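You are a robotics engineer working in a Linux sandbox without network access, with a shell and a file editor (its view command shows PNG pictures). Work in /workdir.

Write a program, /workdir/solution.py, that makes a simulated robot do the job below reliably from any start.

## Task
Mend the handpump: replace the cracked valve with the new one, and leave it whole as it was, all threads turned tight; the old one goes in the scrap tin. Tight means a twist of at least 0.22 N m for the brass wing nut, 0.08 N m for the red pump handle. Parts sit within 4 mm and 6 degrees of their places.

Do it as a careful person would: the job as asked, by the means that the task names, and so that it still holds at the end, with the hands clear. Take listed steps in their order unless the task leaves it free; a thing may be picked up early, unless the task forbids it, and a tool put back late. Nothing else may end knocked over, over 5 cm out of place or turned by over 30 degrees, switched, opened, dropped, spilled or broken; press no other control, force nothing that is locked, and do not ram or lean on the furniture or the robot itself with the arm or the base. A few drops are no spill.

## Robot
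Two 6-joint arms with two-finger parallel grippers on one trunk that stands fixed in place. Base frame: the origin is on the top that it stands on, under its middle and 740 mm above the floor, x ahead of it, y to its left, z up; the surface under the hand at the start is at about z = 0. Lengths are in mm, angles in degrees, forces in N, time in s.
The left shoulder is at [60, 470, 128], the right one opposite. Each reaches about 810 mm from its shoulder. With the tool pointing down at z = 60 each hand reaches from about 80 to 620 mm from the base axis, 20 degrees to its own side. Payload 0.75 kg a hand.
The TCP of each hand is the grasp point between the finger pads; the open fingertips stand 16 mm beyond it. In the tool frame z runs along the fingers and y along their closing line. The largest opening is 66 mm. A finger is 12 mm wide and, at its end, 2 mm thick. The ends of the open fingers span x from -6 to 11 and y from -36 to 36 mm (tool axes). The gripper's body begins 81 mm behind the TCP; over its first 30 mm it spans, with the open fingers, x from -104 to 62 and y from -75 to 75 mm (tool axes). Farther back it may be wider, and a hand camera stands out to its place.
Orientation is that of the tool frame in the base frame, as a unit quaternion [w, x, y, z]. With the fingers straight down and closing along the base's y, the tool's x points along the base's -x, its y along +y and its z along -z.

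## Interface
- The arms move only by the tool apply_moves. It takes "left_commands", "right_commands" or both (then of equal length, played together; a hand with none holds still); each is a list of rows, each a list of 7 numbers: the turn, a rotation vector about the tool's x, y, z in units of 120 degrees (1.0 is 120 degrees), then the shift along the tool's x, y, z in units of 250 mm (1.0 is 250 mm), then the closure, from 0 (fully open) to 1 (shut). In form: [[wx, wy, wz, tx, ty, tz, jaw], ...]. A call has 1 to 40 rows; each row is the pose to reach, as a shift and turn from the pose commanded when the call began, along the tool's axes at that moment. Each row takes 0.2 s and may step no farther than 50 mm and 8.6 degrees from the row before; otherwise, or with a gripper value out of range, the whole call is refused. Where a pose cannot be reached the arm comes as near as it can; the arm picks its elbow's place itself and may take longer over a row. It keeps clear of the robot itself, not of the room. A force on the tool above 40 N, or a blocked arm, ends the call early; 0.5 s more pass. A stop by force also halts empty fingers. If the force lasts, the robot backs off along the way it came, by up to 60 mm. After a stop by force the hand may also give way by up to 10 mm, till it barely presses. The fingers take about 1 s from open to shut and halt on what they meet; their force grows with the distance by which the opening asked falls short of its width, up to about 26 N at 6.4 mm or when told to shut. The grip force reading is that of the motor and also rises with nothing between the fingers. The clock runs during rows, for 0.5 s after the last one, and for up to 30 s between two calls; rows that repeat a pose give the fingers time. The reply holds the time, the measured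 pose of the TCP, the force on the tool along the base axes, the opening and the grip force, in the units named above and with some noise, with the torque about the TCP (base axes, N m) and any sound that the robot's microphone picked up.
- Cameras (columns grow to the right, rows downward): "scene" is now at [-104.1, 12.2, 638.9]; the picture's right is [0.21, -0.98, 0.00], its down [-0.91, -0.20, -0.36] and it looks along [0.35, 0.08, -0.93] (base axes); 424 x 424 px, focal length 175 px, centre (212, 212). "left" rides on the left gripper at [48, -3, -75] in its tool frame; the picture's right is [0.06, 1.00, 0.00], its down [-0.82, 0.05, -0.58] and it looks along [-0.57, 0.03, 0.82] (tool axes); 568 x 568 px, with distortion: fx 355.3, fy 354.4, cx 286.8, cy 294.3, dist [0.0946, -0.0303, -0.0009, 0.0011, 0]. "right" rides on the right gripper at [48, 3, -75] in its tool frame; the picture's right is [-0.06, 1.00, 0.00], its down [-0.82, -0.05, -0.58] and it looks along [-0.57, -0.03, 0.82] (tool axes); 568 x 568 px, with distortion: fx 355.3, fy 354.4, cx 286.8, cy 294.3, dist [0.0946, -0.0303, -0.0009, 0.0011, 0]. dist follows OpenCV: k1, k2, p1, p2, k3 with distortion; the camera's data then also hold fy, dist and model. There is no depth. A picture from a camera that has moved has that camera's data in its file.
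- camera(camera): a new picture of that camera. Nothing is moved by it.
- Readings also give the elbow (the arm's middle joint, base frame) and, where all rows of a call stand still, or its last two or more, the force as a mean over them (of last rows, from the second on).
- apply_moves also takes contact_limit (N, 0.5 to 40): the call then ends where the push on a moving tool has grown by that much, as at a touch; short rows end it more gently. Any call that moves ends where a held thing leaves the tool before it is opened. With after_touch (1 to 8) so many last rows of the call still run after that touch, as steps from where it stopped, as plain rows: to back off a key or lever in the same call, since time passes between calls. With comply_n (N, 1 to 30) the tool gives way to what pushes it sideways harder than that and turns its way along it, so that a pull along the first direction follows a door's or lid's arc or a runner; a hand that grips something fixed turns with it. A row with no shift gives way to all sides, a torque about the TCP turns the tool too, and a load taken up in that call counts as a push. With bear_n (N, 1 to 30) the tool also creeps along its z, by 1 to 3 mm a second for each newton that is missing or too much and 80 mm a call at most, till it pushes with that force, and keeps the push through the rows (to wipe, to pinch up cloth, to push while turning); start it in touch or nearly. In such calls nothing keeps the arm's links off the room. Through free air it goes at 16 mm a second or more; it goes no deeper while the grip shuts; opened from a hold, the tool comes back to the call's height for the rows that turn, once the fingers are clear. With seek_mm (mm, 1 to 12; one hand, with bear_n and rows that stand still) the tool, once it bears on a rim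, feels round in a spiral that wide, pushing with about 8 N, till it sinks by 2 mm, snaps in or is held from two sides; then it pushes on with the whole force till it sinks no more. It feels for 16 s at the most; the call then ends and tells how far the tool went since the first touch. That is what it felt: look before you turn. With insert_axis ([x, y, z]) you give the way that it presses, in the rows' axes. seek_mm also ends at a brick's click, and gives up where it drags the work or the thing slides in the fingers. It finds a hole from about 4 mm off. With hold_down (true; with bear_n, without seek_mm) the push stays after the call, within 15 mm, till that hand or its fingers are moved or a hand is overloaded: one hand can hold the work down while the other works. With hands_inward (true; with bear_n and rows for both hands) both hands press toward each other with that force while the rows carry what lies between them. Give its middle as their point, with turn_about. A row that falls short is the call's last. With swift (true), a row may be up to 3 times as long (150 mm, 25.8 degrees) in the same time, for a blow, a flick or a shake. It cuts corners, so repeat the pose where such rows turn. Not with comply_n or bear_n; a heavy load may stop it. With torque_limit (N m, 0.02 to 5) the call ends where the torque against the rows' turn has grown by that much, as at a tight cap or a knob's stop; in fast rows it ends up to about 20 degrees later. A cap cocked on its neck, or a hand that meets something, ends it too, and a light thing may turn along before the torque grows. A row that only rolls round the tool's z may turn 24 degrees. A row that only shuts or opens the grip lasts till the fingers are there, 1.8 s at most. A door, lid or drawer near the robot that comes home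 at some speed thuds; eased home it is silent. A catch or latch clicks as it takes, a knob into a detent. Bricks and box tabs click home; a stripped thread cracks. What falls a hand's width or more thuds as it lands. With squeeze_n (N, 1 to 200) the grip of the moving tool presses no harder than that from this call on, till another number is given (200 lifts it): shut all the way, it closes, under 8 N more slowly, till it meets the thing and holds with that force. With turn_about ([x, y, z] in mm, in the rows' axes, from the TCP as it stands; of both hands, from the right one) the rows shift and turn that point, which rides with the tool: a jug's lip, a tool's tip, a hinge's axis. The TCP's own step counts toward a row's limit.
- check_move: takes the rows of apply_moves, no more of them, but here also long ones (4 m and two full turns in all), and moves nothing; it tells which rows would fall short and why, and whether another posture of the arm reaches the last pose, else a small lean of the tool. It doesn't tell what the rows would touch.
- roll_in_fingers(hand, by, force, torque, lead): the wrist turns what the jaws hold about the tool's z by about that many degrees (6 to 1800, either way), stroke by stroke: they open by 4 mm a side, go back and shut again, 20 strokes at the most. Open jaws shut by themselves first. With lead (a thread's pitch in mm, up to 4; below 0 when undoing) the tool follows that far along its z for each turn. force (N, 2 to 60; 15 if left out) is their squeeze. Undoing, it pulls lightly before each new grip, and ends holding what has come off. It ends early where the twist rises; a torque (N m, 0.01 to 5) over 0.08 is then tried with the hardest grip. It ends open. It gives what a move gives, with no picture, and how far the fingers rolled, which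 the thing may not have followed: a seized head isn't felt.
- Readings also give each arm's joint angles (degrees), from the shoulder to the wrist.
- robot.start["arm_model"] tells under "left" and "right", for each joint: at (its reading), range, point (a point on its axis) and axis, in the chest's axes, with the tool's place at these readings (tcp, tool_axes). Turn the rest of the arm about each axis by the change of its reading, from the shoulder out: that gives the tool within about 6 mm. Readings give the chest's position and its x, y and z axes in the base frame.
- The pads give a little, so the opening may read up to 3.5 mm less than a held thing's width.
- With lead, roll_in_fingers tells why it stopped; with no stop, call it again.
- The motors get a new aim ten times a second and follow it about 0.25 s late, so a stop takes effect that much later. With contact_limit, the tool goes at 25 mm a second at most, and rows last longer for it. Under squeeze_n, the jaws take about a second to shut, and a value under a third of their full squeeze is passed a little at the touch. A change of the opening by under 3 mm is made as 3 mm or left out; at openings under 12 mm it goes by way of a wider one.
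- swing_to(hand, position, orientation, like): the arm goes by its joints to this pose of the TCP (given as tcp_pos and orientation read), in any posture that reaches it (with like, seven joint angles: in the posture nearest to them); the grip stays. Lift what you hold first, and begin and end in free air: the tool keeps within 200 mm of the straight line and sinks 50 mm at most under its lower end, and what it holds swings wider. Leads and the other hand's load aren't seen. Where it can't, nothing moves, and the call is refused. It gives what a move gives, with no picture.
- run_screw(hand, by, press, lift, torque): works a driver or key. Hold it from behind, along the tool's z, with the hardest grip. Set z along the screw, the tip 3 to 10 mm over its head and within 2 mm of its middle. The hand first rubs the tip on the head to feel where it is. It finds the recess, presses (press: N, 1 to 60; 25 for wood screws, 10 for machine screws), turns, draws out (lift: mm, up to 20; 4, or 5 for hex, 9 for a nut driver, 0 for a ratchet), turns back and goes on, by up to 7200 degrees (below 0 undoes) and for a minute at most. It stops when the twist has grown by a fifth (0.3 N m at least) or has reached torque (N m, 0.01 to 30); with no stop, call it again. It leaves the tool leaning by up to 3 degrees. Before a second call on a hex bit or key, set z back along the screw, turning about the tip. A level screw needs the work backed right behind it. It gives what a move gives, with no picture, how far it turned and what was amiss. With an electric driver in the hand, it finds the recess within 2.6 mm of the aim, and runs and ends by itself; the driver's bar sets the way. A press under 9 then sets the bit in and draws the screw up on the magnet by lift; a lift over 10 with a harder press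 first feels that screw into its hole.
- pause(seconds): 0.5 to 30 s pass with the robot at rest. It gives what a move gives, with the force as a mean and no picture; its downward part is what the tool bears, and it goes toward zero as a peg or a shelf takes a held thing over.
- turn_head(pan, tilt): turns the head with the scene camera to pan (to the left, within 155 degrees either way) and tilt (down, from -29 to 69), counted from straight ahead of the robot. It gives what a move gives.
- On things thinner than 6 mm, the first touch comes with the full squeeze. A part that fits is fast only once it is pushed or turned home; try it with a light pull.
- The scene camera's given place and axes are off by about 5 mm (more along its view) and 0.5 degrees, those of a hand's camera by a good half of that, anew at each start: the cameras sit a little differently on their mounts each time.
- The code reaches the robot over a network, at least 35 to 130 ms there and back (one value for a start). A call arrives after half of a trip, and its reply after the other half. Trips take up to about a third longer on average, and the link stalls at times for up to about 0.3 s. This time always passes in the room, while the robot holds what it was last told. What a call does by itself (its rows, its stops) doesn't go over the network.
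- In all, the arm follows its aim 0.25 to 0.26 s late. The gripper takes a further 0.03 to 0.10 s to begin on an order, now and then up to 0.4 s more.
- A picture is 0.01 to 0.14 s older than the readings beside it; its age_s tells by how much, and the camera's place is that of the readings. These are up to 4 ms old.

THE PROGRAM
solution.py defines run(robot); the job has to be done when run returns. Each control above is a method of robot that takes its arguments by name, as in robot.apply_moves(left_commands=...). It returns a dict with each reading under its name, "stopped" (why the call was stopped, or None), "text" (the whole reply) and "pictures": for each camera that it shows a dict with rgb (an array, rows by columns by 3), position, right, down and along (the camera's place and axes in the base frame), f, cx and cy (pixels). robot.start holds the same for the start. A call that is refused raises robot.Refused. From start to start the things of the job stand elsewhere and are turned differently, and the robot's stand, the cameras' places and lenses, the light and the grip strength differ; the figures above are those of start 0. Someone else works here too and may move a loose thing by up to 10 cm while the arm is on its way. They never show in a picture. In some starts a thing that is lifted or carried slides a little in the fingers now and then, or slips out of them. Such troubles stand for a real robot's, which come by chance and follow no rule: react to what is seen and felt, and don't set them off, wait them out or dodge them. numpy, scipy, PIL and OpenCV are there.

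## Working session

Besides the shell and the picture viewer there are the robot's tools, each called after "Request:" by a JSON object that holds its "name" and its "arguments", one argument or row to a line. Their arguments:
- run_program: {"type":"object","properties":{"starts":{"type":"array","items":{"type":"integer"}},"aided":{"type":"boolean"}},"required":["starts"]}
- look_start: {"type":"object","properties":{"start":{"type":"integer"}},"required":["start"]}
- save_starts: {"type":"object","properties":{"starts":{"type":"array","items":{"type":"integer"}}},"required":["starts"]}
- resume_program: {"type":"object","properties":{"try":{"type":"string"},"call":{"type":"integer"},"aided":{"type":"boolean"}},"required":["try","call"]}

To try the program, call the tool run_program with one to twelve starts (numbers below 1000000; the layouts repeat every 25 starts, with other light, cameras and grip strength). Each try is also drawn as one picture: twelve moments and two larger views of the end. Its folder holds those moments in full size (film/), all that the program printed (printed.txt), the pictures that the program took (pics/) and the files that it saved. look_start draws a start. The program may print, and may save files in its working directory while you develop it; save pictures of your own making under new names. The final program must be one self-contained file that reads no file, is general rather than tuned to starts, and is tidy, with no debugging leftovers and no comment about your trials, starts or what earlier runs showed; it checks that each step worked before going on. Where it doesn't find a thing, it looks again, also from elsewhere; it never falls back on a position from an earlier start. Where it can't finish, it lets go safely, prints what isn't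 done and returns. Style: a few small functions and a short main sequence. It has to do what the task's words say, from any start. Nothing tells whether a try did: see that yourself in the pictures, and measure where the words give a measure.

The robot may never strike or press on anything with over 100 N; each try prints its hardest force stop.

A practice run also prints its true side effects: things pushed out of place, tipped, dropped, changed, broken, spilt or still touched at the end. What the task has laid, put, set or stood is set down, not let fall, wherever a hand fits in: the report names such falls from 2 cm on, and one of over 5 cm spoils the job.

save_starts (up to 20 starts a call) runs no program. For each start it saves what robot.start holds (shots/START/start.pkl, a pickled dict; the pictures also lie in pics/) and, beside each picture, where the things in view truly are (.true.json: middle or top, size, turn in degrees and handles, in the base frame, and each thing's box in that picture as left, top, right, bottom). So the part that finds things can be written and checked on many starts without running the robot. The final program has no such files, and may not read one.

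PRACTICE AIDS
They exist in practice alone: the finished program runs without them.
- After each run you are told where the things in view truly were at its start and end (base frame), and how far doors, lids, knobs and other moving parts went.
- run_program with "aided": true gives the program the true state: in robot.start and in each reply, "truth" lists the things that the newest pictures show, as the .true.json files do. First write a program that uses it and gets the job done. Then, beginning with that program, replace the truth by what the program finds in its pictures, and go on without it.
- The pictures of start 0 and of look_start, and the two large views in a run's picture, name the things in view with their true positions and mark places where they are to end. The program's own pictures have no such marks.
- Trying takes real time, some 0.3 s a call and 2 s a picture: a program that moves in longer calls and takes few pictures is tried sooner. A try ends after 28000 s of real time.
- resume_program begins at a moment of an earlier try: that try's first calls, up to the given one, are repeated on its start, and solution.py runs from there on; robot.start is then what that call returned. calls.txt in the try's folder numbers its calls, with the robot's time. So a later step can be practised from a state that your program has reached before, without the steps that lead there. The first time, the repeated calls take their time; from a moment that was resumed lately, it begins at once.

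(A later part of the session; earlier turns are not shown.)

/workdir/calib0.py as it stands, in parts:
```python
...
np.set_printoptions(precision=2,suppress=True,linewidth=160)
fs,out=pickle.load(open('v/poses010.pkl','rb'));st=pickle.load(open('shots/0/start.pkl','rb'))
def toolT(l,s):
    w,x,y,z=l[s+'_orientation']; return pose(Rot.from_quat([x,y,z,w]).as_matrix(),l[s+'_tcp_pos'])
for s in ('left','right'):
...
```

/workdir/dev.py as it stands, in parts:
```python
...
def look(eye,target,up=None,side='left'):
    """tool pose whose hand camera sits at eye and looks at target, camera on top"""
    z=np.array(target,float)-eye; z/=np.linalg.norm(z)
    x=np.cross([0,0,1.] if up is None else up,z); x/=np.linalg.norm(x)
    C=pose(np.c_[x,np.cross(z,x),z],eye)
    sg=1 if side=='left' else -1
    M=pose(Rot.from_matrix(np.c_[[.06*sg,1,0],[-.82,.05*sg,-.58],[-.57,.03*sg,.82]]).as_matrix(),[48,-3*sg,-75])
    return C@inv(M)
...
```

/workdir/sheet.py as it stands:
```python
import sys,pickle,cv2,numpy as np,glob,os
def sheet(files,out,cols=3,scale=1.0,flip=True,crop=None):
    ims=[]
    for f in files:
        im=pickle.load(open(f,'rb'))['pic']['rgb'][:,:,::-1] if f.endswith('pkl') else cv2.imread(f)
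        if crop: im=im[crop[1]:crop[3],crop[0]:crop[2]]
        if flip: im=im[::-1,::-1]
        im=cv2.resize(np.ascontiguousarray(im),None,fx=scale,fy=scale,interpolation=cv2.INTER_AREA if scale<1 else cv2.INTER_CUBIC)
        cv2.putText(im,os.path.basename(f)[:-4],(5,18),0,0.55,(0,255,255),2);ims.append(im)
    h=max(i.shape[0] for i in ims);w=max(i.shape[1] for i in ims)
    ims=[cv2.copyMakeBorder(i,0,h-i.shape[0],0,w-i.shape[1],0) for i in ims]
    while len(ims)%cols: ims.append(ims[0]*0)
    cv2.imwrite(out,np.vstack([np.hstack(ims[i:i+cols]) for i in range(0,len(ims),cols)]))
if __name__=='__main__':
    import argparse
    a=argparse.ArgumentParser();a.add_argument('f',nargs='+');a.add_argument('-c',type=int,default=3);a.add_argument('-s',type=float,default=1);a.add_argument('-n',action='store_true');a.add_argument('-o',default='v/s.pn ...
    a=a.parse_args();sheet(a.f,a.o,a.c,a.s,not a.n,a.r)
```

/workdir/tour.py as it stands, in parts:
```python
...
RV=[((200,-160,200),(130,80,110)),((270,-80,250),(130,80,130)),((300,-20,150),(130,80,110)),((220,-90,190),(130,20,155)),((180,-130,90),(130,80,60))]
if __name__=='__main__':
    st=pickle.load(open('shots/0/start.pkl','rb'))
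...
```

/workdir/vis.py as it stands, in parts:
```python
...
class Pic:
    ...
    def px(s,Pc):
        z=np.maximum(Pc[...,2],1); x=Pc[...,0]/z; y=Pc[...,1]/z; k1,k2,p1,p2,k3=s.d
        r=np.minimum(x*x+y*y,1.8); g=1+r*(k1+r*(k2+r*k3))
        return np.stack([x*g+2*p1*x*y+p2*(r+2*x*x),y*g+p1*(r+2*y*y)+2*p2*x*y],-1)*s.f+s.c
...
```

Request:
{"name": "run_program", "arguments": {
  "starts": [0],
  "aided": true
}}

```text
start 0: the program ran to its end; ended at 46 s after 39 calls; force stops 0; side effects: none; picture: runs/011_start0/film.png
truly, at the start (base frame, mm): new valve middle [65.0, 251.0, 11.0], turned -73.0 degrees; pump barrel middle [105.0, 80.0, 85.0], turned -90.0 degrees; pump head plate middle [130.0, 80.0, 141.0], turned -90.0 degrees; brass wing nut middle [130.0, 140.0, 158.0], turned -90.0 degrees; brass wing nut middle [130.0, 20.0, 158.0], turned -90.0 degrees; red pump handle middle [130.0, 80.0, 215.0], turned -90.0 degrees; cis scrap top [20.0, -144.0, 4.0], turned -77.0 degrees; leaflet middle [411.0, 381.0, 133.0], turned -81.0 degrees; press ring middle [280.0, -160.0, 18.0], turned -98.0 degrees
truly, at the end (base frame, mm): new valve middle [65.0, 251.0, 11.0], turned -73.0 degrees; pump barrel middle [105.0, 80.0, 85.0], turned -90.0 degrees; pump head plate middle [130.0, 80.0, 141.0], turned -90.0 degrees; brass wing nut middle [130.0, 140.0, 158.0], turned -90.0 degrees; brass wing nut middle [130.0, 20.0, 158.0], turned -90.0 degrees; red pump handle middle [130.0, 80.0, 215.0], turned -90.0 degrees; cis scrap top [20.0, -144.0, 4.0], turned -77.0 degrees; press ring middle [280.0, -160.0, 18.0], turned -98.0 degrees; scrap tin middle [20.0, -144.0, 15.0], turned -77.0 degrees; leaflet middle [411.0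, 381.0, 133.0], turned -81.0 degrees
0.6, -0.8, 0.3]
1.5 [0.61 2.33 2.38 0.63 0.84 0.68] lag [ 0.14 -0.83 -0.88  0.12 -0.09  0.07] [0.7, 1.6, -0.1]
1.25 [0.66 2.33 2.3  0.48 0.4  0.79] lag [-0.04 -1.08 -1.05  0.14  0.23 -0.17] [0.0, -0.2, -0.3]
1.0 [0.65 2.33 2.25 0.5  0.34 0.78] lag [-0.15 -1.33 -1.25 -0.    0.16 -0.28] [0.2, 0.5, -2.4]
0.75 [0.59 2.32 1.98 0.23 0.12 0.69] lag [-0.21 -1.57 -1.23  0.15  0.25 -0.32] [-0.4, 0.1, -1.3]
0.5 [0.59 2.19 1.59 0.18 0.28 0.67] lag [-0.34 -1.69 -1.09  0.07 -0.03 -0.42] [0.0, -0.7, -1.7]
0.25 [ 0.53  1.77  1.49 -0.02 -0.14  0.48] lag [-0.41 -1.52 -1.24  0.14  0.27 -0.36] [-0.7, -0.9, -0.1]
0.0 [ 0.32  1.82  0.78 -0.05  0.11  0.28] lag [-0.32 -1.82 -0.78  0.05 -0.11 -0.28] [-0.9, 0.4, -1.6]
-0.25 [ 0.29  1.41  0.69 -0.28 -0.03  0.29] lag [-0.41 -1.66 -0.94  0.16 -0.1  -0.41] [0.1, -1.0, -1.6]
-0.5 [ 0.12  1.2   0.36 -0.29 -0.13  0.03] lag [-0.37 -1.7  -0.86  0.04 -0.12 -0.28] [0.9, -1.6, -2.1]
-0.75 [ 0.03  1.06  0.07 -0.54 -0.18 -0.13] lag [-0.4  -1.81 -0.82  0.16 -0.19 -0.25] [1.2, -1.5, -0.1]
-1.0 [-0.21  0.84 -0.15 -0.63 -0.41 -0.35] lag [-0.29 -1.84 -0.85  0.13 -0.09 -0.15] [-0.4, 0.2, -1.5]
-1.25 [-0.27  0.2  -0.28 -0.76 -0.81 -0.5 ] lag [-0.36 -1.45 -0.97  0.14  0.18 -0.13] [-0.2, -0.7, -0.9]
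-1.5 [-0.33  0.17 -0.87 -0.71 -0.4  -0.54] lag [-0.42 -1.67 -0.63 -0.04 -0.35 -0.21] [0.0, -0.4, -1.5]
-1.75 [-0.45  0.09 -1.01 -1.1  -0.6  -0.57] lag [-0.42 -1.84 -0.74  0.22 -0.28 -0.31] [0.0, 0.2, -0.8]
-2.0 [-0.56 -0.44 -1.07 -1.23 -1.05 -0.78] lag [-0.44 -1.56 -0.93  0.23  0.05 -0.22] [0.7, -0.9, 0.0]
-1.75 [-0.62 -0.49 -1.1  -0.97 -1.02 -0.92] lag [-0.26 -1.26 -0.65  0.1   0.14  0.05] [0.4, -0.3, -0.2]
-1.5 [-0.61 -0.52 -1.01 -0.95 -0.61 -0.87] lag [-0.14 -0.98 -0.49  0.2  -0.14  0.12] [0.7, -0.7, 0.1]
-1.25 [-0.61 -0.52 -1.01 -0.95 -0.61 -0.87] lag [-0.01 -0.73 -0.24  0.32 -0.02  0.25] [0.6, -0.1, 0.3]
-1.0 [-0.61 -0.56 -0.76 -0.65 -0.52 -0.87] lag [ 0.11 -0.44 -0.24  0.15  0.02  0.37] [0.6, -0.7, 0.4]
-0.75 [-0.6  -0.18 -0.58 -0.45 -0.33 -0.9 ] lag [ 0.23 -0.57 -0.17  0.07 -0.04  0.52] [1.2, -0.3, 1.9]
-0.5 [-0.42 -0.05 -0.09 -0.49 -0.22 -0.53] lag [ 0.17 -0.45 -0.41  0.24 -0.03  0.28] [-0.4, 1.9, 0.1]
-0.25 [-0.28 -0.01  0.18 -0.5  -0.55 -0.47] lag [ 0.16 -0.24 -0.43  0.37  0.43  0.35] [0.5, 1.1, 1.3]
0.0 [-0.31  0.48  0.26 -0.13  0.02 -0.49] lag [ 0.31 -0.48 -0.26  0.13 -0.02  0.49] [-0.2, 0.1, 0.0]
[-0.29  0.46  0.35 -0.13 -0.05 -0.48]
[-0.27  0.53  0.28 -0.15  0.05 -0.45]
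[-0.24  0.48  0.43 -0.15 -0.05 -0.45]
[-0.23  0.45  0.51 -0.15 -0.1  -0.45]
```

```bash
cd /workdir; cat $(ls -d runs/* | tail -1)/printed.txt | head -12
```

```text
0.0 [-0.46  0.54  1.13 -0.04 -0.25  0.16] lag [ 0.46 -0.54 -1.13  0.04  0.25 -0.16] [-0.7, 2.4, -1.7]
0.25 [-0.25  0.76  1.14 -0.   -0.04  0.15] lag [ 0.37 -0.51 -0.89  0.13  0.16 -0.03] [-1.1, 2.1, -0.9]
0.5 [ 0.04  0.81  1.1  -0.1  -0.21  0.16] lag [ 0.21 -0.31 -0.6   0.35  0.46  0.09] [-0.2, 0.4, 0.2]
0.75 [0.05 1.1  1.21 0.13 0.12 0.19] lag [ 0.33 -0.35 -0.46  0.25  0.26  0.18] [-0.8, 0.8, 0.3]
1.0 [0.05 1.33 1.24 0.25 0.47 0.21] lag [ 0.45 -0.33 -0.24  0.25  0.03  0.29] [0.8, 0.6, 0.7]
1.25 [0.1  1.53 1.54 0.39 0.43 0.41] lag [ 0.53 -0.28 -0.29  0.24  0.2   0.21] [0.0, -0.7, -0.1]
1.5 [0.39 1.69 1.89 0.62 0.64 0.33] lag [ 0.36 -0.19 -0.39  0.13  0.11  0.42] [0.0, -0.4, 0.8]
1.75 [0.6  1.9  2.18 0.55 0.53 0.57] lag [ 0.27 -0.15 -0.43  0.33  0.34  0.3 ] [0.2, -1.1, 1.6]
2.0 [0.62 2.27 2.42 0.87 0.78 0.68] lag [ 0.38 -0.27 -0.42  0.13  0.22  0.32] [0.2, 0.4, 0.9]
1.75 [0.63 2.33 2.36 0.85 0.89 0.71] lag [ 0.24 -0.58 -0.61  0.02 -0.02  0.16] [-0.6, -0.8, 0.3]
1.5 [0.61 2.33 2.38 0.63 0.84 0.68] lag [ 0.14 -0.83 -0.88  0.12 -0.09  0.07] [0.7, 1.6, -0.1]
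1.25 [0.66 2.33 2.3  0.48 0.4  0.79] lag [-0.04 -1.08 -1.05  0.14  0.23 -0.17] [0.0, -0.2, -0.3]
```

```bash
cd /workdir; cat > core.py <<'EOF'
import cv2
import numpy as np

X, Y, Z = np.eye(3)


# ---------------------------------------------------------------- geometry

def rot(v):
    """Rotation matrix of a rotation vector in degrees."""
    return cv2.Rodrigues(np.radians(np.asarray(v, float)))[0]


def rotvec(R):
    angle = np.array([R[2, 1] - R[1, 2], R[0, 2] - R[2, 0], R[1, 0] - R[0, 1]]) / 2
    if np.trace(R) > 2.9999:
        return np.degrees(angle)
    return np.degrees(cv2.Rodrigues(np.ascontiguousarray(R))[0].ravel())


def pose(R=np.eye(3), p=(0, 0, 0)):
    T = np.eye(4)
    T[:3, :3], T[:3, 3] = R, p
    return T


def inv(T):
    return pose(T[:3, :3].T, -T[:3, :3].T @ T[:3, 3])


def apply(T, points):
    return np.asarray(points, float) @ T[:3, :3].T + T[:3, 3]


def nudge(x):
    return pose(rot(x[:3]), x[3:])


def gap(A, B):
    """The nudge that takes pose A to pose B, in A's axes."""
    D = inv(A) @ B
    return np.r_[rotvec(D[:3, :3]), D[:3, 3]]


def shift(T, d):
    return pose(p=d) @ T


def turn(T, angle, centre):
    """T turned about the vertical through centre."""
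    R = rot(Z * angle)
    return pose(R, centre - R @ centre) @ T


def tool(p, side, lean, roll=0):
    """Tool pose at p whose wrist lies toward the azimuth side, lean degrees off the vertical."""
    return pose(rot(Z * side) @ rot(Y * lean) @ np.diag([1., -1, -1]) @ rot(Z * roll), p)


def between(A, B, mm, deg):
    g = gap(A, B)
    n = int(max(1, np.ceil(np.linalg.norm(g[3:]) / mm), np.ceil(np.linalg.norm(g[:3]) / deg)))
    return [A @ nudge(g * i / n) for i in range(1, n + 1)]


# ---------------------------------------------------------------- the arm

class Arm:
    JOINTS = [0, 1, 3, 4, 5, 6]

    def __init__(self, robot, side):
        self.robot, self.side, self.reply = robot, side, robot.start
        model = robot.start["arm_model"][side]
        chest = np.array(robot.start["chest position"])
        self.at, self.limits, self.point, self.axis = (
            np.array(model[k], float)[self.JOINTS] for k in ("at", "range", "point", "axis"))
        self.point += chest
        self.axis /= np.linalg.norm(self.axis, axis=1)[:, None]
        self.limits[0] = -60, 76
        u, _, v = np.linalg.svd(np.transpose(model["tool_axes"]))
        self.rest = pose(u @ v, model["tcp"] + chest)
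        self.error = np.zeros(18)
        self.command = self.read()
        self.lag = np.zeros(6)
        self.jaw = 0.

    def get(self, name):
        return self.reply[f"{self.side}_{name}"]

    def read(self):
        w, *v = self.get("orientation")
        angle = 2 * np.degrees(np.arctan2(np.linalg.norm(v), w))
        return pose(rot(np.array(v) / np.linalg.norm(v) * angle), self.get("tcp_pos"))

    def joints(self):
        return self.solve(self.read(), np.array(self.get("joint angles"))[self.JOINTS])

    def links(self, q):
        T, out = np.eye(4), []
        for point, axis, angle in zip(self.point, self.axis, q - self.at):
            R = rot(axis * angle)
            T = T @ pose(R, point - R @ point)
            out.append(T)
        return out

    def forward(self, q):
        return self.links(q)[-1] @ self.rest

    def axes(self, q):
        L = self.links(q)
        return (np.array([T[:3, :3] @ a for T, a in zip(L, self.axis)]),
                np.array([apply(T, p) for T, p in zip(L, self.point)]), L[-1] @ self.rest)

    def solve(self, goal, q):
        for _ in range(40):
            axes, points, T = self.axes(q)
            miss = np.r_[3 * rotvec(goal[:3, :3] @ T[:3, :3].T), goal[:3, 3] - T[:3, 3]]
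            if np.abs(miss).max() < 0.01:
                break
            J = np.c_[3 * axes, np.radians(np.cross(axes, T[:3, 3] - points))].T
            step = np.linalg.solve(J.T @ J + 1e-3 * np.eye(6), J.T @ miss)
            q = q + step / max(1, np.abs(step).max() / 20)
        return q

    def weight(self, q):
        """Rough torque of the arm's own weight on each joint, N m."""
        axes, points, T = self.axes(q)
        masses = ((.8, points[1:3].mean(0), 1), (.7, points[3], 2), (.3, points[4], 4),
                  (.8, apply(T, [-10, 0, -110]), 5))
        return sum((np.cross(c - points, -9.81e-3 * m * Z) * axes).sum(1) * (np.arange(6) <= j)
                   for m, c, j in masses)

    def bend(self, q, error=None):
        error = self.error if error is None else error
        return error[:6] + error[6:12] * self.weight(q)

    def here(self):
        q = self.joints()
        return self.forward(q + self.bend(q))

    def aim(self, goal, q):
        """Joint readings at which the tool truly stands at goal."""
        true = self.solve(goal, q)
        return true - self.bend(true - self.bend(true))

    def send(self, poses, **options):
        """Command these poses, one a row; tells why the call ended early, if it did."""
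        for i in range(0, len(poses), 40):
            part = poses[i:i + 40]
            rows = [[*map(float, gap(self.command, T) / np.repeat([120, 250], 3)), self.jaw] for T in part]
            self.reply = self.robot.apply_moves(**{self.side + "_commands": rows}, **options)
            self.command = part[-1]
            why = self.reply["stopped"] or next((f"{k}: {v}" for k, v in self.reply.items() if "out of reach" in k), None)
            if why:
                print('STOP', why)
                self.command = self.forward(self.joints() + self.lag)
                return why

    def follow(self, path, mm=25, deg=6, rest=1, **options):
        q, poses = self.joints(), [self.command]
        for T in path:
            q = self.aim(T, q)
            poses += between(poses[-1], self.forward(q + self.lag), mm, deg)
        return self.send(poses[1:] + poses[-1:] * rest, **options)

    def move(self, goal, mm=25, deg=6, **options):
        return self.follow(between(self.here(), goal, mm * .9, deg * .9), mm, deg, **options)

    def settle(self, goal, within=0.8, tries=8):
        for i in range(tries):
            miss = gap(goal, self.here())
            if np.linalg.norm(miss[3:]) < within and np.linalg.norm(miss[:3]) < within + .2:
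                break
            q = self.joints()
            self.lag = np.clip(self.lag + self.aim(goal, q) - q, -3, 3)
            self.follow([goal])
        return i

    def grip(self, width, **options):
        self.jaw = float(np.clip(1 - width / 66, 0, 1))
        self.send([self.command], **options)
        return self.get("grip_width")
EOF
cat > d0.py <<'EOF'
from core import *
import pickle
np.set_printoptions(precision=2,suppress=True,linewidth=170)
CAL={'left':[0.06,0.15,0.39,0.61,0.02,-2.35, 0,-0.01,-0.21,-0.03,0.5,0.03, 0.01,-0.02,0.12,-0.4,0.36,-2.47],
     'right':[0.31,0.88,-1.26,-2.48,2.04,1.92, 0,-0.05,0.25,0.46,-0.02,0, -0.05,0.3,0.38,-3.81,3.29,-3.88]}
N=[0]
def snap(A,tag,cam=None):
    r=A.robot.camera(camera=cam or A.side)
    d=dict(pic=r['pictures'][cam or A.side],last={k:v for k,v in A.reply.items() if k!='pictures'},truth=r.get('truth'),side=A.side,here=A.here(),error=A.error.copy())
    pickle.dump(d,open(f'{N[0]:03d}{A.side[0]}_{tag}.pkl','wb'));N[0]+=1
    return d
def state(A,tag=''):
    T=A.here();z=-T[:3,2]
    print(tag,'t',A.reply['t'],'p',T[:3,3],'side %.1f lean %.1f'%(np.degrees(np.arctan2(z[1],z[0])),np.degrees(np.arccos(z[2]))),'q',np.round(A.joints()).astype(int),'F',A.get('force'),'M',A.get('torque'),'w',A.get('grip_width'),A.get('gripper_force'),*[f'{k}: {v}' for k,v in A.reply.items() if 'sound' in k or 'heard' in k])
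def truth(d,*names):
    for t in d['truth'] or []:
        if any(n in t['name'] for n in names): print('    ',t['name'],t.get('centre'),t['yaw'],t.get('tilt'),t.get('foot_top_z'),{k:v for k,v in t.items() if k not in('name','centre','yaw','tilt','size','box','foot_top_z')})
def arms(robot,fresh=True):
    out=[]
    for s in('left','right'):
        A=Arm(robot,s);A.error=np.array(CAL[s]);out.append(A)
    return out
def view(eye,target,side):
    from dev import look
    return look(np.array(eye,float),target,side=side)
EOF
cat > solution.py <<'EOF'
import sys
sys.path.insert(0,'/workdir')
from d0 import *
def run(robot):
    L,R=arms(robot)
    L.move(tool([230,200,300],90,0))
    R.move(tool([250,-300,280],-90,0))
    rng=np.random.default_rng(0)
    for i in range(8):
        T=tool([240,80,190]+rng.uniform(-15,15,3),rng.uniform(-30,30),20)
        L.move(T);a=gap(T,L.here());n=L.settle(T);print(a,n,gap(T,L.here()),L.lag)
    R.move(view((260,-230,260),(260,60,260),'right'));R.move(view((260,-200,260),(260,60,260),'right'));state(R)
    for s,w in ((90,66),(90,20),(0,20),(45,46)):
        T=tool([260,40,200],s,0);L.move(T);L.settle(T);L.grip(w);state(L);snap(L,'g');R.reply=L.reply;snap(R,'g')
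EOF
```

```text
(no output)
```

Request:
{"name": "run_program", "arguments": {
  "starts": [0],
  "aided": true
}}

```text
start 0: the program ran to its end; ended at 117 s after 92 calls; force stops 0; side effects: none; picture: runs/012_start0/film.png
truly, at the start (base frame, mm): new valve middle [65.0, 251.0, 11.0], turned -73.0 degrees; pump barrel middle [105.0, 80.0, 85.0], turned -90.0 degrees; pump head plate middle [130.0, 80.0, 141.0], turned -90.0 degrees; brass wing nut middle [130.0, 140.0, 158.0], turned -90.0 degrees; brass wing nut middle [130.0, 20.0, 158.0], turned -90.0 degrees; red pump handle middle [130.0, 80.0, 215.0], turned -90.0 degrees; cis scrap top [20.0, -144.0, 4.0], turned -77.0 degrees; leaflet middle [411.0, 381.0, 133.0], turned -81.0 degrees; press ring middle [280.0, -160.0, 18.0], turned -98.0 degrees
truly, at the end (base frame, mm): new valve middle [65.0, 251.0, 11.0], turned -73.0 degrees; pump barrel middle [105.0, 80.0, 85.0], turned -90.0 degrees; pump piston middle [130.0, 80.0, 130.0], turned -90.0 degrees; pump head plate middle [130.0, 80.0, 141.0], turned -90.0 degrees; brass wing nut middle [130.0, 140.0, 158.0], turned -90.0 degrees; brass wing nut middle [130.0, 20.0, 158.0], turned -90.0 degrees; red pump handle middle [130.0, 80.0, 215.0], turned -90.0 degrees; cis scrap top [20.0, -144.0, 4.0], turned -77.0 degrees; press ring middle [280.0, -160.0, 18.0], turned -98.0 degrees; scrap tin middle [20.0, -144.0, 15.0], turned -77.0 degrees; leaflet middle [411.0, 381.0, 133.0], turned -81.0 degrees
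[ 0.41 -0.08 -0.96  1.8  -3.28  1.59] 7 [-0.13  0.   -0.05  0.06 -0.15  0.16] [-0.33 -1.6   0.47  0.59 -0.21 -0.19]
[-0.24  0.21  0.79 -1.16  0.32 -2.41] 7 [-0.4   0.21 -0.12  1.26  1.86 -0.42] [ 0.02 -0.47  0.1   0.37 -0.39  0.05]
[-0.37  0.48 -0.7   0.45 -1.34 -1.29] 1 [ 0.27 -0.26  0.06  0.18 -0.01  0.13] [ 0.25 -0.03 -0.28  0.38  0.13 -0.44]
[ 0.71 -0.15  1.35 -2.54  2.37  1.78] 7 [-0.2   0.09 -0.03  0.83 -0.    0.08] [-0.04 -1.37  0.13  0.43 -0.35 -0.2 ]
[-0.1   0.56  0.8  -0.43  3.2  -0.93] 7 [-0.33  0.21  0.26  0.08 -0.16 -1.76] [-0.26 -0.68 -0.    0.41 -0.28 -0.42]
[0.1  0.18 0.25 6.57 2.1  1.53] 3 [-0.09  0.28 -0.18 -0.45 -0.15 -0.62] [ 0.03 -1.06 -0.2   0.47 -0.01 -0.12]
[-0.    0.35  1.01 -3.34  1.61 -0.45] 1 [ 0.01  0.04  0.02  0.41  0.45 -0.21] [-0.53 -1.31  0.53  0.8  -0.25  0.2 ]
[-0.88  0.21 -1.53 -0.64 -4.81 -5.68] 7 [-0.19  0.05 -0.14  0.13 -0.04 -0.4 ] [-0.38 -1.44  0.04  0.35 -0.3  -0.01]
 t 78.8 p [ 260.55 -114.63  248.54] side -90.5 lean 53.6 q [ 44 -15 117  54  45 -78] F [-1.1, -1.3, -1.0] M [-0.04, 0.03, 0.04] w 66.1 0.1
 t 87.6 p [259.76  39.51 199.92] side -123.0 lean 0.1 q [ 65  24  63  -1  94 -23] F [0.6, 1.9, 0.5] M [0.0, -0.02, -0.03] w 66.1 0.1
 t 90.4 p [259.26  39.41 199.52] side -21.1 lean 0.1 q [ 65  24  63  -1  94 -23] F [-0.8, -1.0, 0.4] M [0.04, -0.02, -0.06] w 19.6 0.1
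 t 104.1 p [261.41  39.91 200.38] side -114.6 lean 0.2 q [  65   24   62   -1   94 -113] F [-1.6, 3.7, -2.0] M [-0.05, 0.02, -0.04] w 19.6 0.1
 t 116.6 p [258.77  40.88 202.58] side 70.4 lean 0.2 q [ 65  23  63  -1  94 -68] F [-0.9, 2.0, 0.0] M [0.03, -0.03, -0.03] w 45.5 0.0
```

```bash
cd /workdir; d=$(ls -d runs/* | tail -1); python3 sheet.py $d/00[157]r*.pkl $d/003r*.pkl -c 2 -s 1.3
```

```text
(no output)
```

View /workdir/v/s.png

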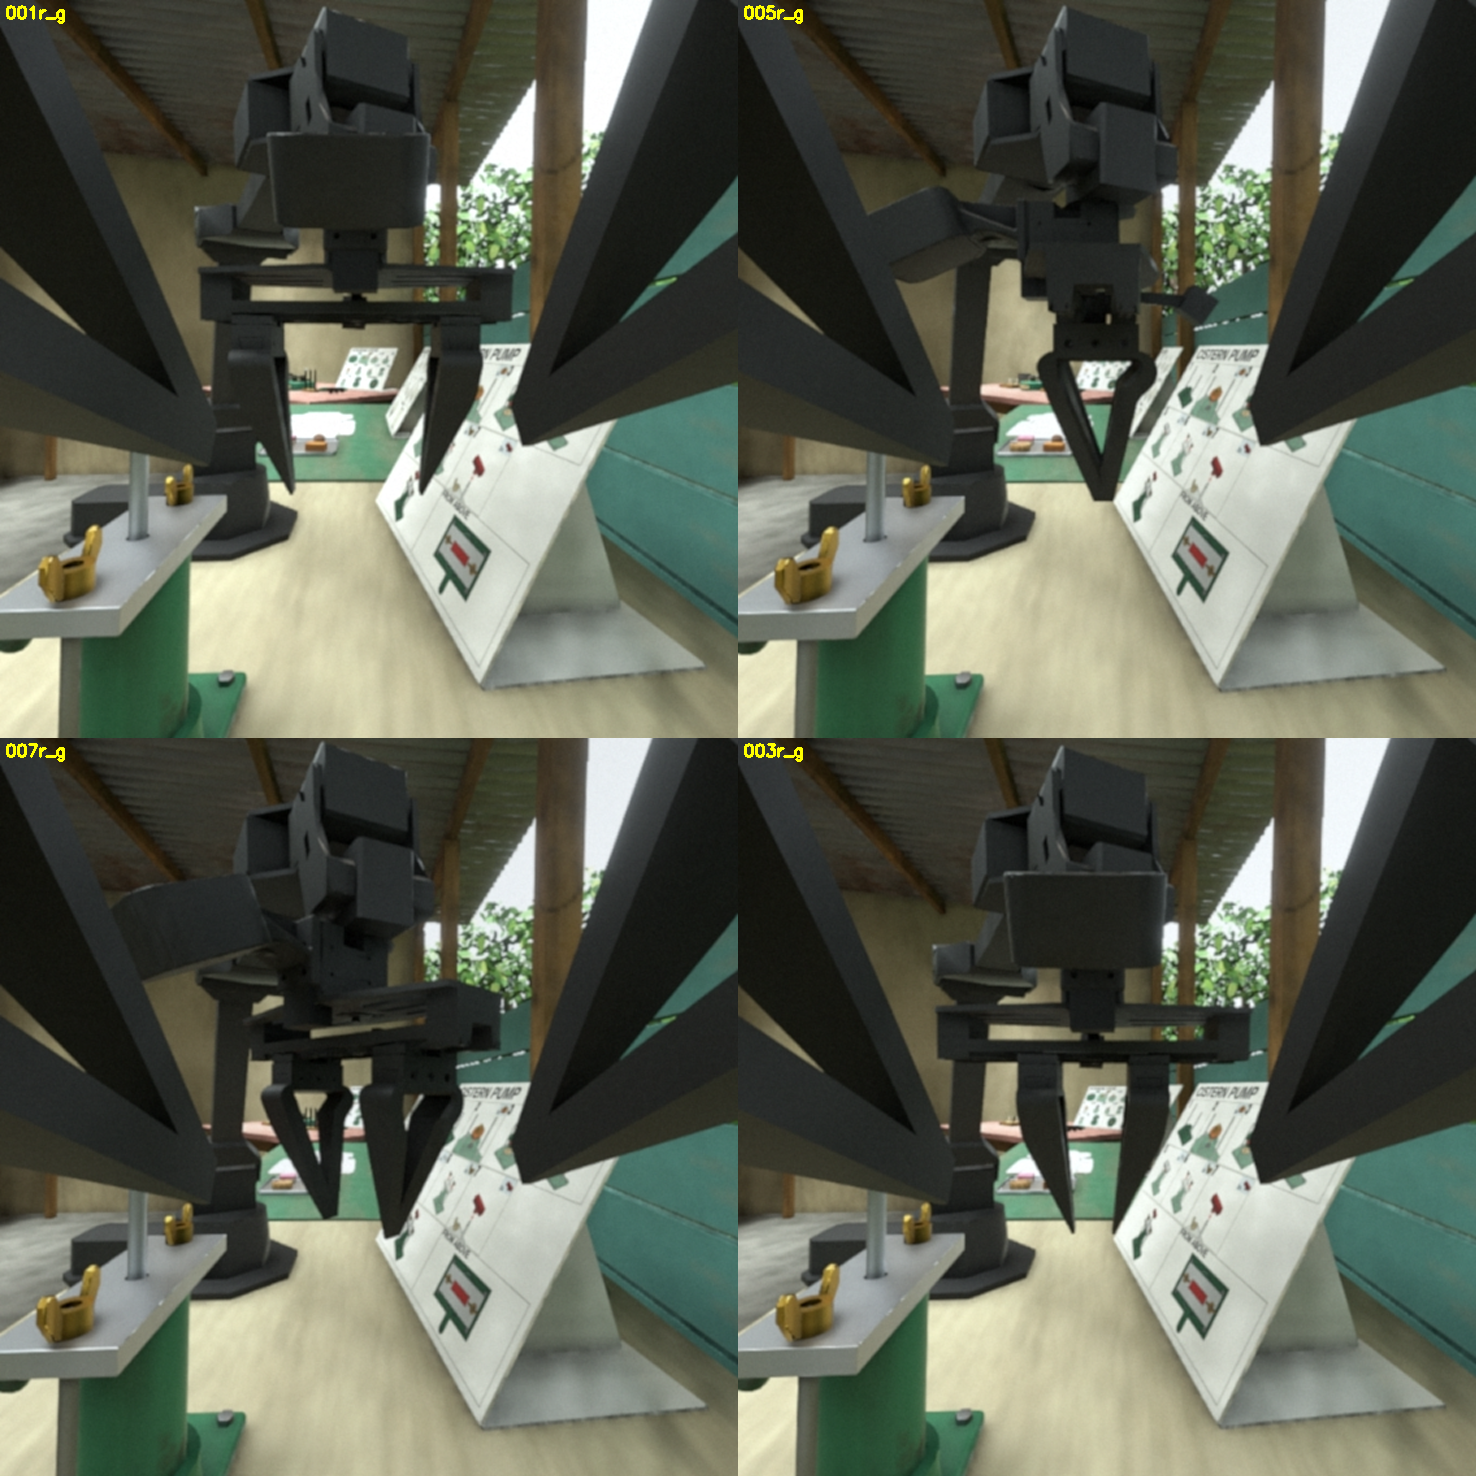

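```bash
cd /workdir; cat >> d0.py <<'EOF'
def tr(A,*names): truth(A.reply,*names)
EOF
cat > solution.py <<'EOF'
import sys
sys.path.insert(0,'/workdir')
from d0 import *
def run(robot):
    L,R=arms(robot)
    L.move(tool([200,200,300],90,0))
    R.move(tool([250,-300,280],-90,0))
    R.move(view((270,-150,230),(130,60,170),'right'));state(R);snap(R,'a')
    def H(z,yaw): 
        T=tool([130,80,z],13,9); return T@pose(rot(Z*(13-yaw)))
    L.grip(40)
    L.move(H(275,90));L.settle(H(275,90),1.5);L.move(H(230,90),mm=10);L.settle(H(230,90));state(L);snap(L,'a');snap(R,'a')
    L.grip(0);state(L);tr(L,'handle','piston');snap(L,'b')
    for y in (75,60,45,30,15,0):
        L.follow([H(230,y)],deg=4,rest=2);state(L,y);tr(L,'handle','piston')
    snap(R,'c')
    for z in (235,240,250):
        L.follow([H(z,0)],mm=4,rest=2);state(L,z);tr(L,'handle','piston')
    L.grip(30);L.reply=robot.pause(seconds=1);state(L);tr(L,'handle','piston');snap(R,'d')
    L.move(H(275,0));snap(L,'e')
EOF
```

```text
(no output)
```

Request:
{"name": "run_program", "arguments": {
  "starts": [0],
  "aided": true
}}

```text
start 0: the program ran to its end; ended at 44 s after 31 calls; force stops 0; side effects: none; picture: runs/013_start0/film.png
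truly, at the start (base frame, mm): new valve middle [65.0, 251.0, 11.0], turned -73.0 degrees; pump barrel middle [105.0, 80.0, 85.0], turned -90.0 degrees; pump head plate middle [130.0, 80.0, 141.0], turned -90.0 degrees; brass wing nut middle [130.0, 140.0, 158.0], turned -90.0 degrees; brass wing nut middle [130.0, 20.0, 158.0], turned -90.0 degrees; red pump handle middle [130.0, 80.0, 215.0], turned -90.0 degrees; cis scrap top [20.0, -144.0, 4.0], turned -77.0 degrees; leaflet middle [411.0, 381.0, 133.0], turned -81.0 degrees; press ring middle [280.0, -160.0, 18.0], turned -98.0 degrees
truly, at the end (base frame, mm): new valve middle [65.0, 251.0, 11.0], turned -73.0 degrees; pump barrel middle [105.0, 80.0, 85.0], turned -90.0 degrees; pump piston middle [130.0, 79.0, 130.0], turned 179.0 degrees; pump head plate middle [130.0, 80.0, 141.0], turned -90.0 degrees; brass wing nut middle [130.0, 140.0, 158.0], turned -90.0 degrees; brass wing nut middle [130.0, 20.0, 158.0], turned -90.0 degrees; red pump handle middle [129.0, 79.0, 215.0], turned 179.0 degrees; cis scrap top [20.0, -144.0, 4.0], turned -77.0 degrees; press ring middle [280.0, -160.0, 18.0], turned -98.0 degrees; scrap tin middle [20.0, -144.0, 15.0], turned -77.0 degrees; leaflet middle [411.0, 381.0, 133.0], turned -81.0 degrees
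   red pump handle [132.0, 81.0, 215.0] -106.0 1 [201.0, 229.0] {}
60 t 28.2 p [134.75  81.11 230.51] side 15.2 lean 8.6 q [ 75   7  82   8  92 -43] F [0.7, -0.5, 0.0] M [-0.08, -0.19, 0.05] w 17.8 26.3
     pump piston [130.0, 81.0, 131.0] -121.0 2 [50.0, 211.0] {}
     red pump handle [133.0, 81.0, 215.0] -121.0 2 [201.0, 229.0] {}
45 t 30.0 p [134.46  81.49 230.69] side 14.2 lean 8.8 q [ 75   7  82   8  92 -57] F [0.5, 0.3, -0.1] M [0.0, -0.19, 0.05] w 17.5 25.5
     pump piston [130.0, 80.0, 131.0] -136.0 2 [50.0, 211.0] {}
     red pump handle [133.0, 81.0, 215.0] -136.0 2 [200.0, 230.0] {}
30 t 31.8 p [134.26  81.47 230.77] side 14.2 lean 8.8 q [ 75   7  82   8  92 -72] F [-0.9, 0.9, -0.9] M [-0.12, -0.06, 0.04] w 17.1 25.8
     pump piston [130.0, 81.0, 131.0] -150.0 2 [51.0, 211.0] {}
     red pump handle [132.0, 81.0, 215.0] -150.0 2 [200.0, 229.0] {}
15 t 33.7 p [134.17  81.15 230.45] side 14.6 lean 8.9 q [ 75   7  82   8  92 -87] F [0.5, 0.7, -0.1] M [-0.04, -0.01, 0.02] w 17.1 26.0
     pump piston [131.0, 80.0, 131.0] -165.0 2 [50.0, 211.0] {}
     red pump handle [132.0, 81.0, 215.0] -165.0 2 [200.0, 229.0] {}
0 t 35.5 p [133.88  81.93 230.71] side 12.9 lean 8.8 q [  75    7   82    8   92 -102] F [0.1, 0.7, 0.2] M [0.21, 0.02, 0.01] w 17.1 26.1
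     pump piston [131.0, 80.0, 131.0] 180.0 2 [50.0, 211.0] {}
     red pump handle [132.0, 82.0, 215.0] 180.0 2 [201.0, 229.0] {}
235 t 37.1 p [133.87  82.55 233.31] side 12.8 lean 8.8 q [  75    7   81    8   93 -102] F [0.1, 2.4, -3.9] M [-0.06, 0.0, 0.02] w 17.1 25.8
     pump piston [130.0, 81.0, 133.0] 180.0 2 [53.0, 214.0] {}
     red pump handle [132.0, 83.0, 217.0] 180.0 2 [203.0, 232.0] {}
240 t 38.5 p [133.66  82.6  238.1 ] side 11.9 lean 8.8 q [  75    7   80    8   94 -102] F [0.0, 1.3, -3.9] M [0.0, -0.04, 0.0] w 17.1 25.8
     pump piston [130.0, 81.0, 138.0] 180.0 2 [58.0, 218.0] {}
     red pump handle [132.0, 83.0, 222.0] 180.0 2 [208.0, 237.0] {}
250 t 40.2 p [133.23  83.12 249.48] side 12.7 lean 8.7 q [  75    7   78    8   96 -102] F [-0.5, 2.6, -3.9] M [-0.01, -0.01, -0.05] w 17.1 25.5
     pump piston [130.0, 81.0, 149.0] 179.0 2 [69.0, 230.0] {}
     red pump handle [132.0, 83.0, 234.0] 179.0 2 [219.0, 248.0] {}
 t 42.8 p [132.33  82.65 252.19] side 13.6 lean 9.1 q [  75    7   78    8   96 -102] F [0.5, 1.1, -0.6] M [-0.01, 0.04, -0.05] w 30.1 0.1
     pump piston [130.0, 79.0, 130.0] 179.0 0 [51.0, 210.0] {}
     red pump handle [129.0, 79.0, 215.0] 179.0 0 [201.0, 228.0] {}
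```

```bash
cd /workdir; d=$(ls -d runs/* | tail -1); head -16 $d/printed.txt; python3 sheet.py $d/00[1-6]*.pkl -c 3 -s 0.8
```

```text
 t 11.9 p [223.79 -83.6  198.53] side -56.3 lean 40.4 q [ 49   2 102  45  67 -92] F [-1.1, -2.1, -0.1] M [-0.03, 0.01, 0.02] w 66.1 0.0
 t 22.6 p [130.14  80.74 229.93] side 12.6 lean 9.0 q [ 75   7  82   8  92 -12] F [0.1, -0.5, -1.0] M [-0.05, 0.0, 0.04] w 39.9 0.1
 t 24.1 p [132.35  80.53 229.94] side 15.0 lean 8.9 q [ 75   7  82   8  92 -12] F [0.9, -2.8, 1.2] M [0.01, -0.14, 0.03] w 18.5 26.3
     pump piston [130.0, 80.0, 131.0] -91.0 1 [51.0, 210.0] {}
     red pump handle [131.0, 80.0, 215.0] -91.0 1 [201.0, 228.0] {}
75 t 26.4 p [133.35  81.52 230.02] side 13.7 lean 8.8 q [ 75   7  82   8  92 -27] F [-0.2, 0.6, -0.1] M [-0.08, -0.24, 0.06] w 18.2 25.7
     pump piston [130.0, 80.0, 131.0] -106.0 1 [50.0, 211.0] {}
     red pump handle [132.0, 81.0, 215.0] -106.0 1 [201.0, 229.0] {}
60 t 28.2 p [134.75  81.11 230.51] side 15.2 lean 8.6 q [ 75   7  82   8  92 -43] F [0.7, -0.5, 0.0] M [-0.08, -0.19, 0.05] w 17.8 26.3
     pump piston [130.0, 81.0, 131.0] -121.0 2 [50.0, 211.0] {}
     red pump handle [133.0, 81.0, 215.0] -121.0 2 [201.0, 229.0] {}
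45 t 30.0 p [134.46  81.49 230.69] side 14.2 lean 8.8 q [ 75   7  82   8  92 -57] F [0.5, 0.3, -0.1] M [0.0, -0.19, 0.05] w 17.5 25.5
     pump piston [130.0, 80.0, 131.0] -136.0 2 [50.0, 211.0] {}
     red pump handle [133.0, 81.0, 215.0] -136.0 2 [200.0, 230.0] {}
30 t 31.8 p [134.26  81.47 230.77] side 14.2 lean 8.8 q [ 75   7  82   8  92 -72] F [-0.9, 0.9, -0.9] M [-0.12, -0.06, 0.04] w 17.1 25.8
     pump piston [130.0, 81.0, 131.0] -150.0 2 [51.0, 211.0] {}
```

View /workdir/v/s.png

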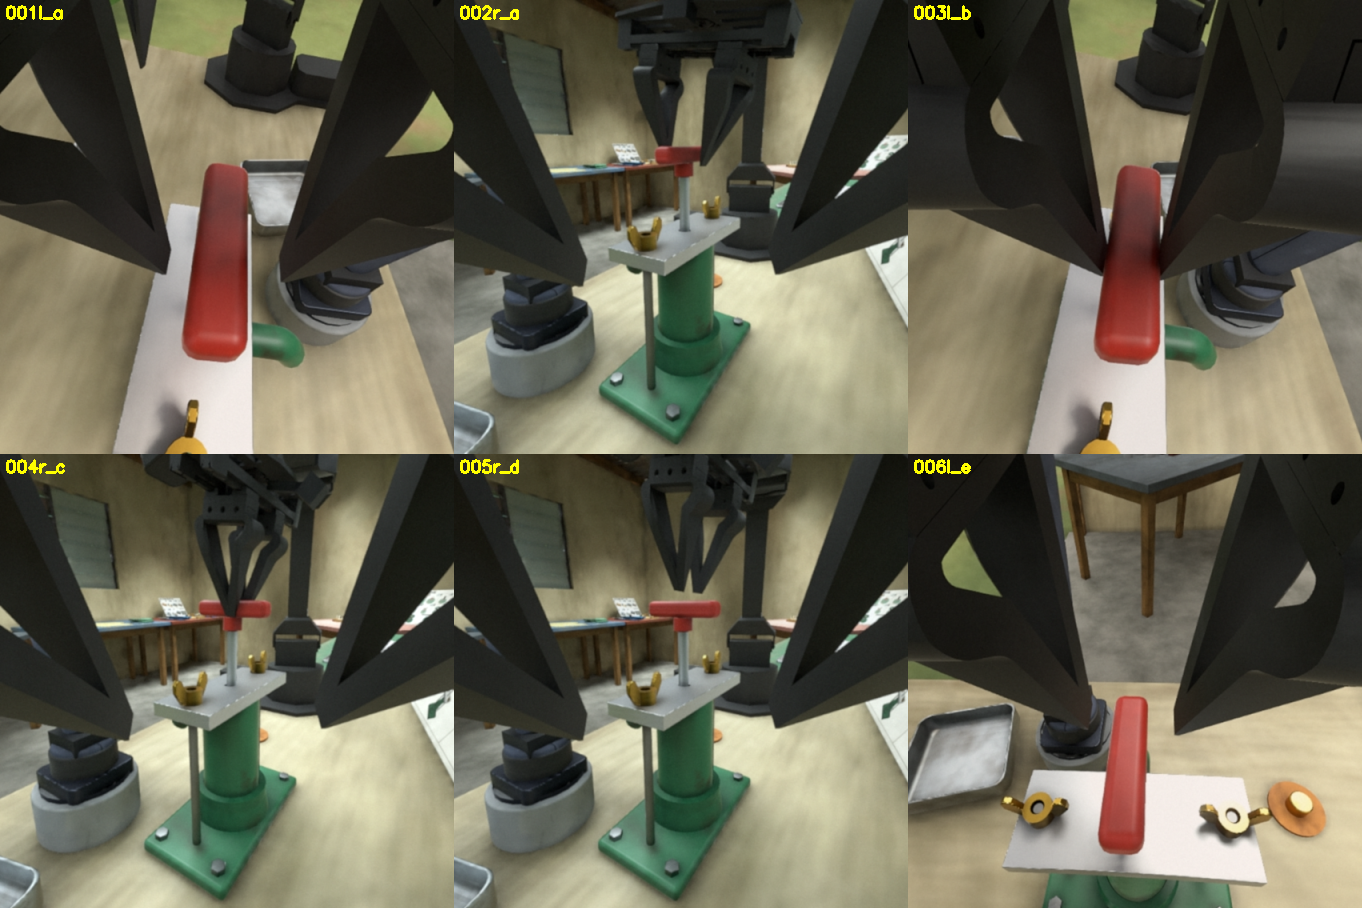

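```bash
cd /workdir
cat > rect.py <<'EOF'
from core import *
import vis,pickle,glob
def load(f):
    d=pickle.load(open(glob.glob(f)[0],'rb'));return d,vis.Pic(d['pic'])
def toolT(l,s):
    w,x,y,z=l[s+'_orientation']; from scipy.spatial.transform import Rotation as Rot; return pose(Rot.from_quat([x,y,z,w]).as_matrix(),l[s+'_tcp_pos'])
def camT(d,p): return d['here']@inv(toolT(d['last'],d['side']))@p.T@nudge(d['error'][12:])
def rect(p,C,F,o,u,v,ur,vr,k=6,grid=10,gain=1):
    a=np.arange(ur[0],ur[1],1/k);b=np.arange(vr[0],vr[1],1/k);A,B=np.meshgrid(a,b)
    P=np.array(o)+A[...,None]*np.array(u)+B[...,None]*np.array(v)
    uv=p.px(apply(inv(C)@F,P)).astype(np.float32)
    im=cv2.remap(p.rgb[:,:,::-1].copy(),uv,None,cv2.INTER_CUBIC);im=(255*(im/255.)**(1/gain)).astype(np.uint8)
    ov=im.copy()
    for g in range(-300,300,grid):
        x=int((g-ur[0])*k);y=int((g-vr[0])*k);c=(0,0,255) if g==0 else (255,255,0)
        cv2.line(ov,(x,0),(x,9999),c);cv2.line(ov,(0,y),(9999,y),c)
    im=cv2.addWeighted(im,.7,ov,.3,0)
    for g in range(-300,300,grid*2):
        cv2.putText(im,str(g),(int((g-ur[0])*k),12),0,.4,(0,255,255));cv2.putText(im,str(g),(0,int((g-vr[0])*k)),0,.4,(0,255,255))
    return im
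if __name__=='__main__':
    ims=[]
    for l,r,o,u in (('004l','005r',[0,-12,0],X),('002l','003r',[0,0,0],Y)):
        dl,_=load(f'runs/012_start0/{l}*');d,p=load(f'runs/012_start0/{r}*');C=camT(d,p);F=dl['here']
        if l=='004l': o=[0,12*np.sign(apply(inv(F),C[:3,3])[1]),0]
        ims.append(rect(p,C,F,o,u,Z,(-115,70) if l=='004l' else (-80,80),(-140,25),4,gain=1.8))
    fs,Ts=pickle.load(open('v/poses010.pkl','rb'));d,p=load(fs[10])
    w=rect(p,Ts[10],np.eye(4),[130,140,147],Y,-Z,(-24,24),(-28,8),12,grid=2)
    top=np.hstack(ims);w=cv2.copyMakeBorder(w,0,0,0,top.shape[1]-w.shape[1],0)
    cv2.imwrite('v/s.png',np.vstack([top,w]))
EOF
python3 rect.py
```

```text
(no output)
```

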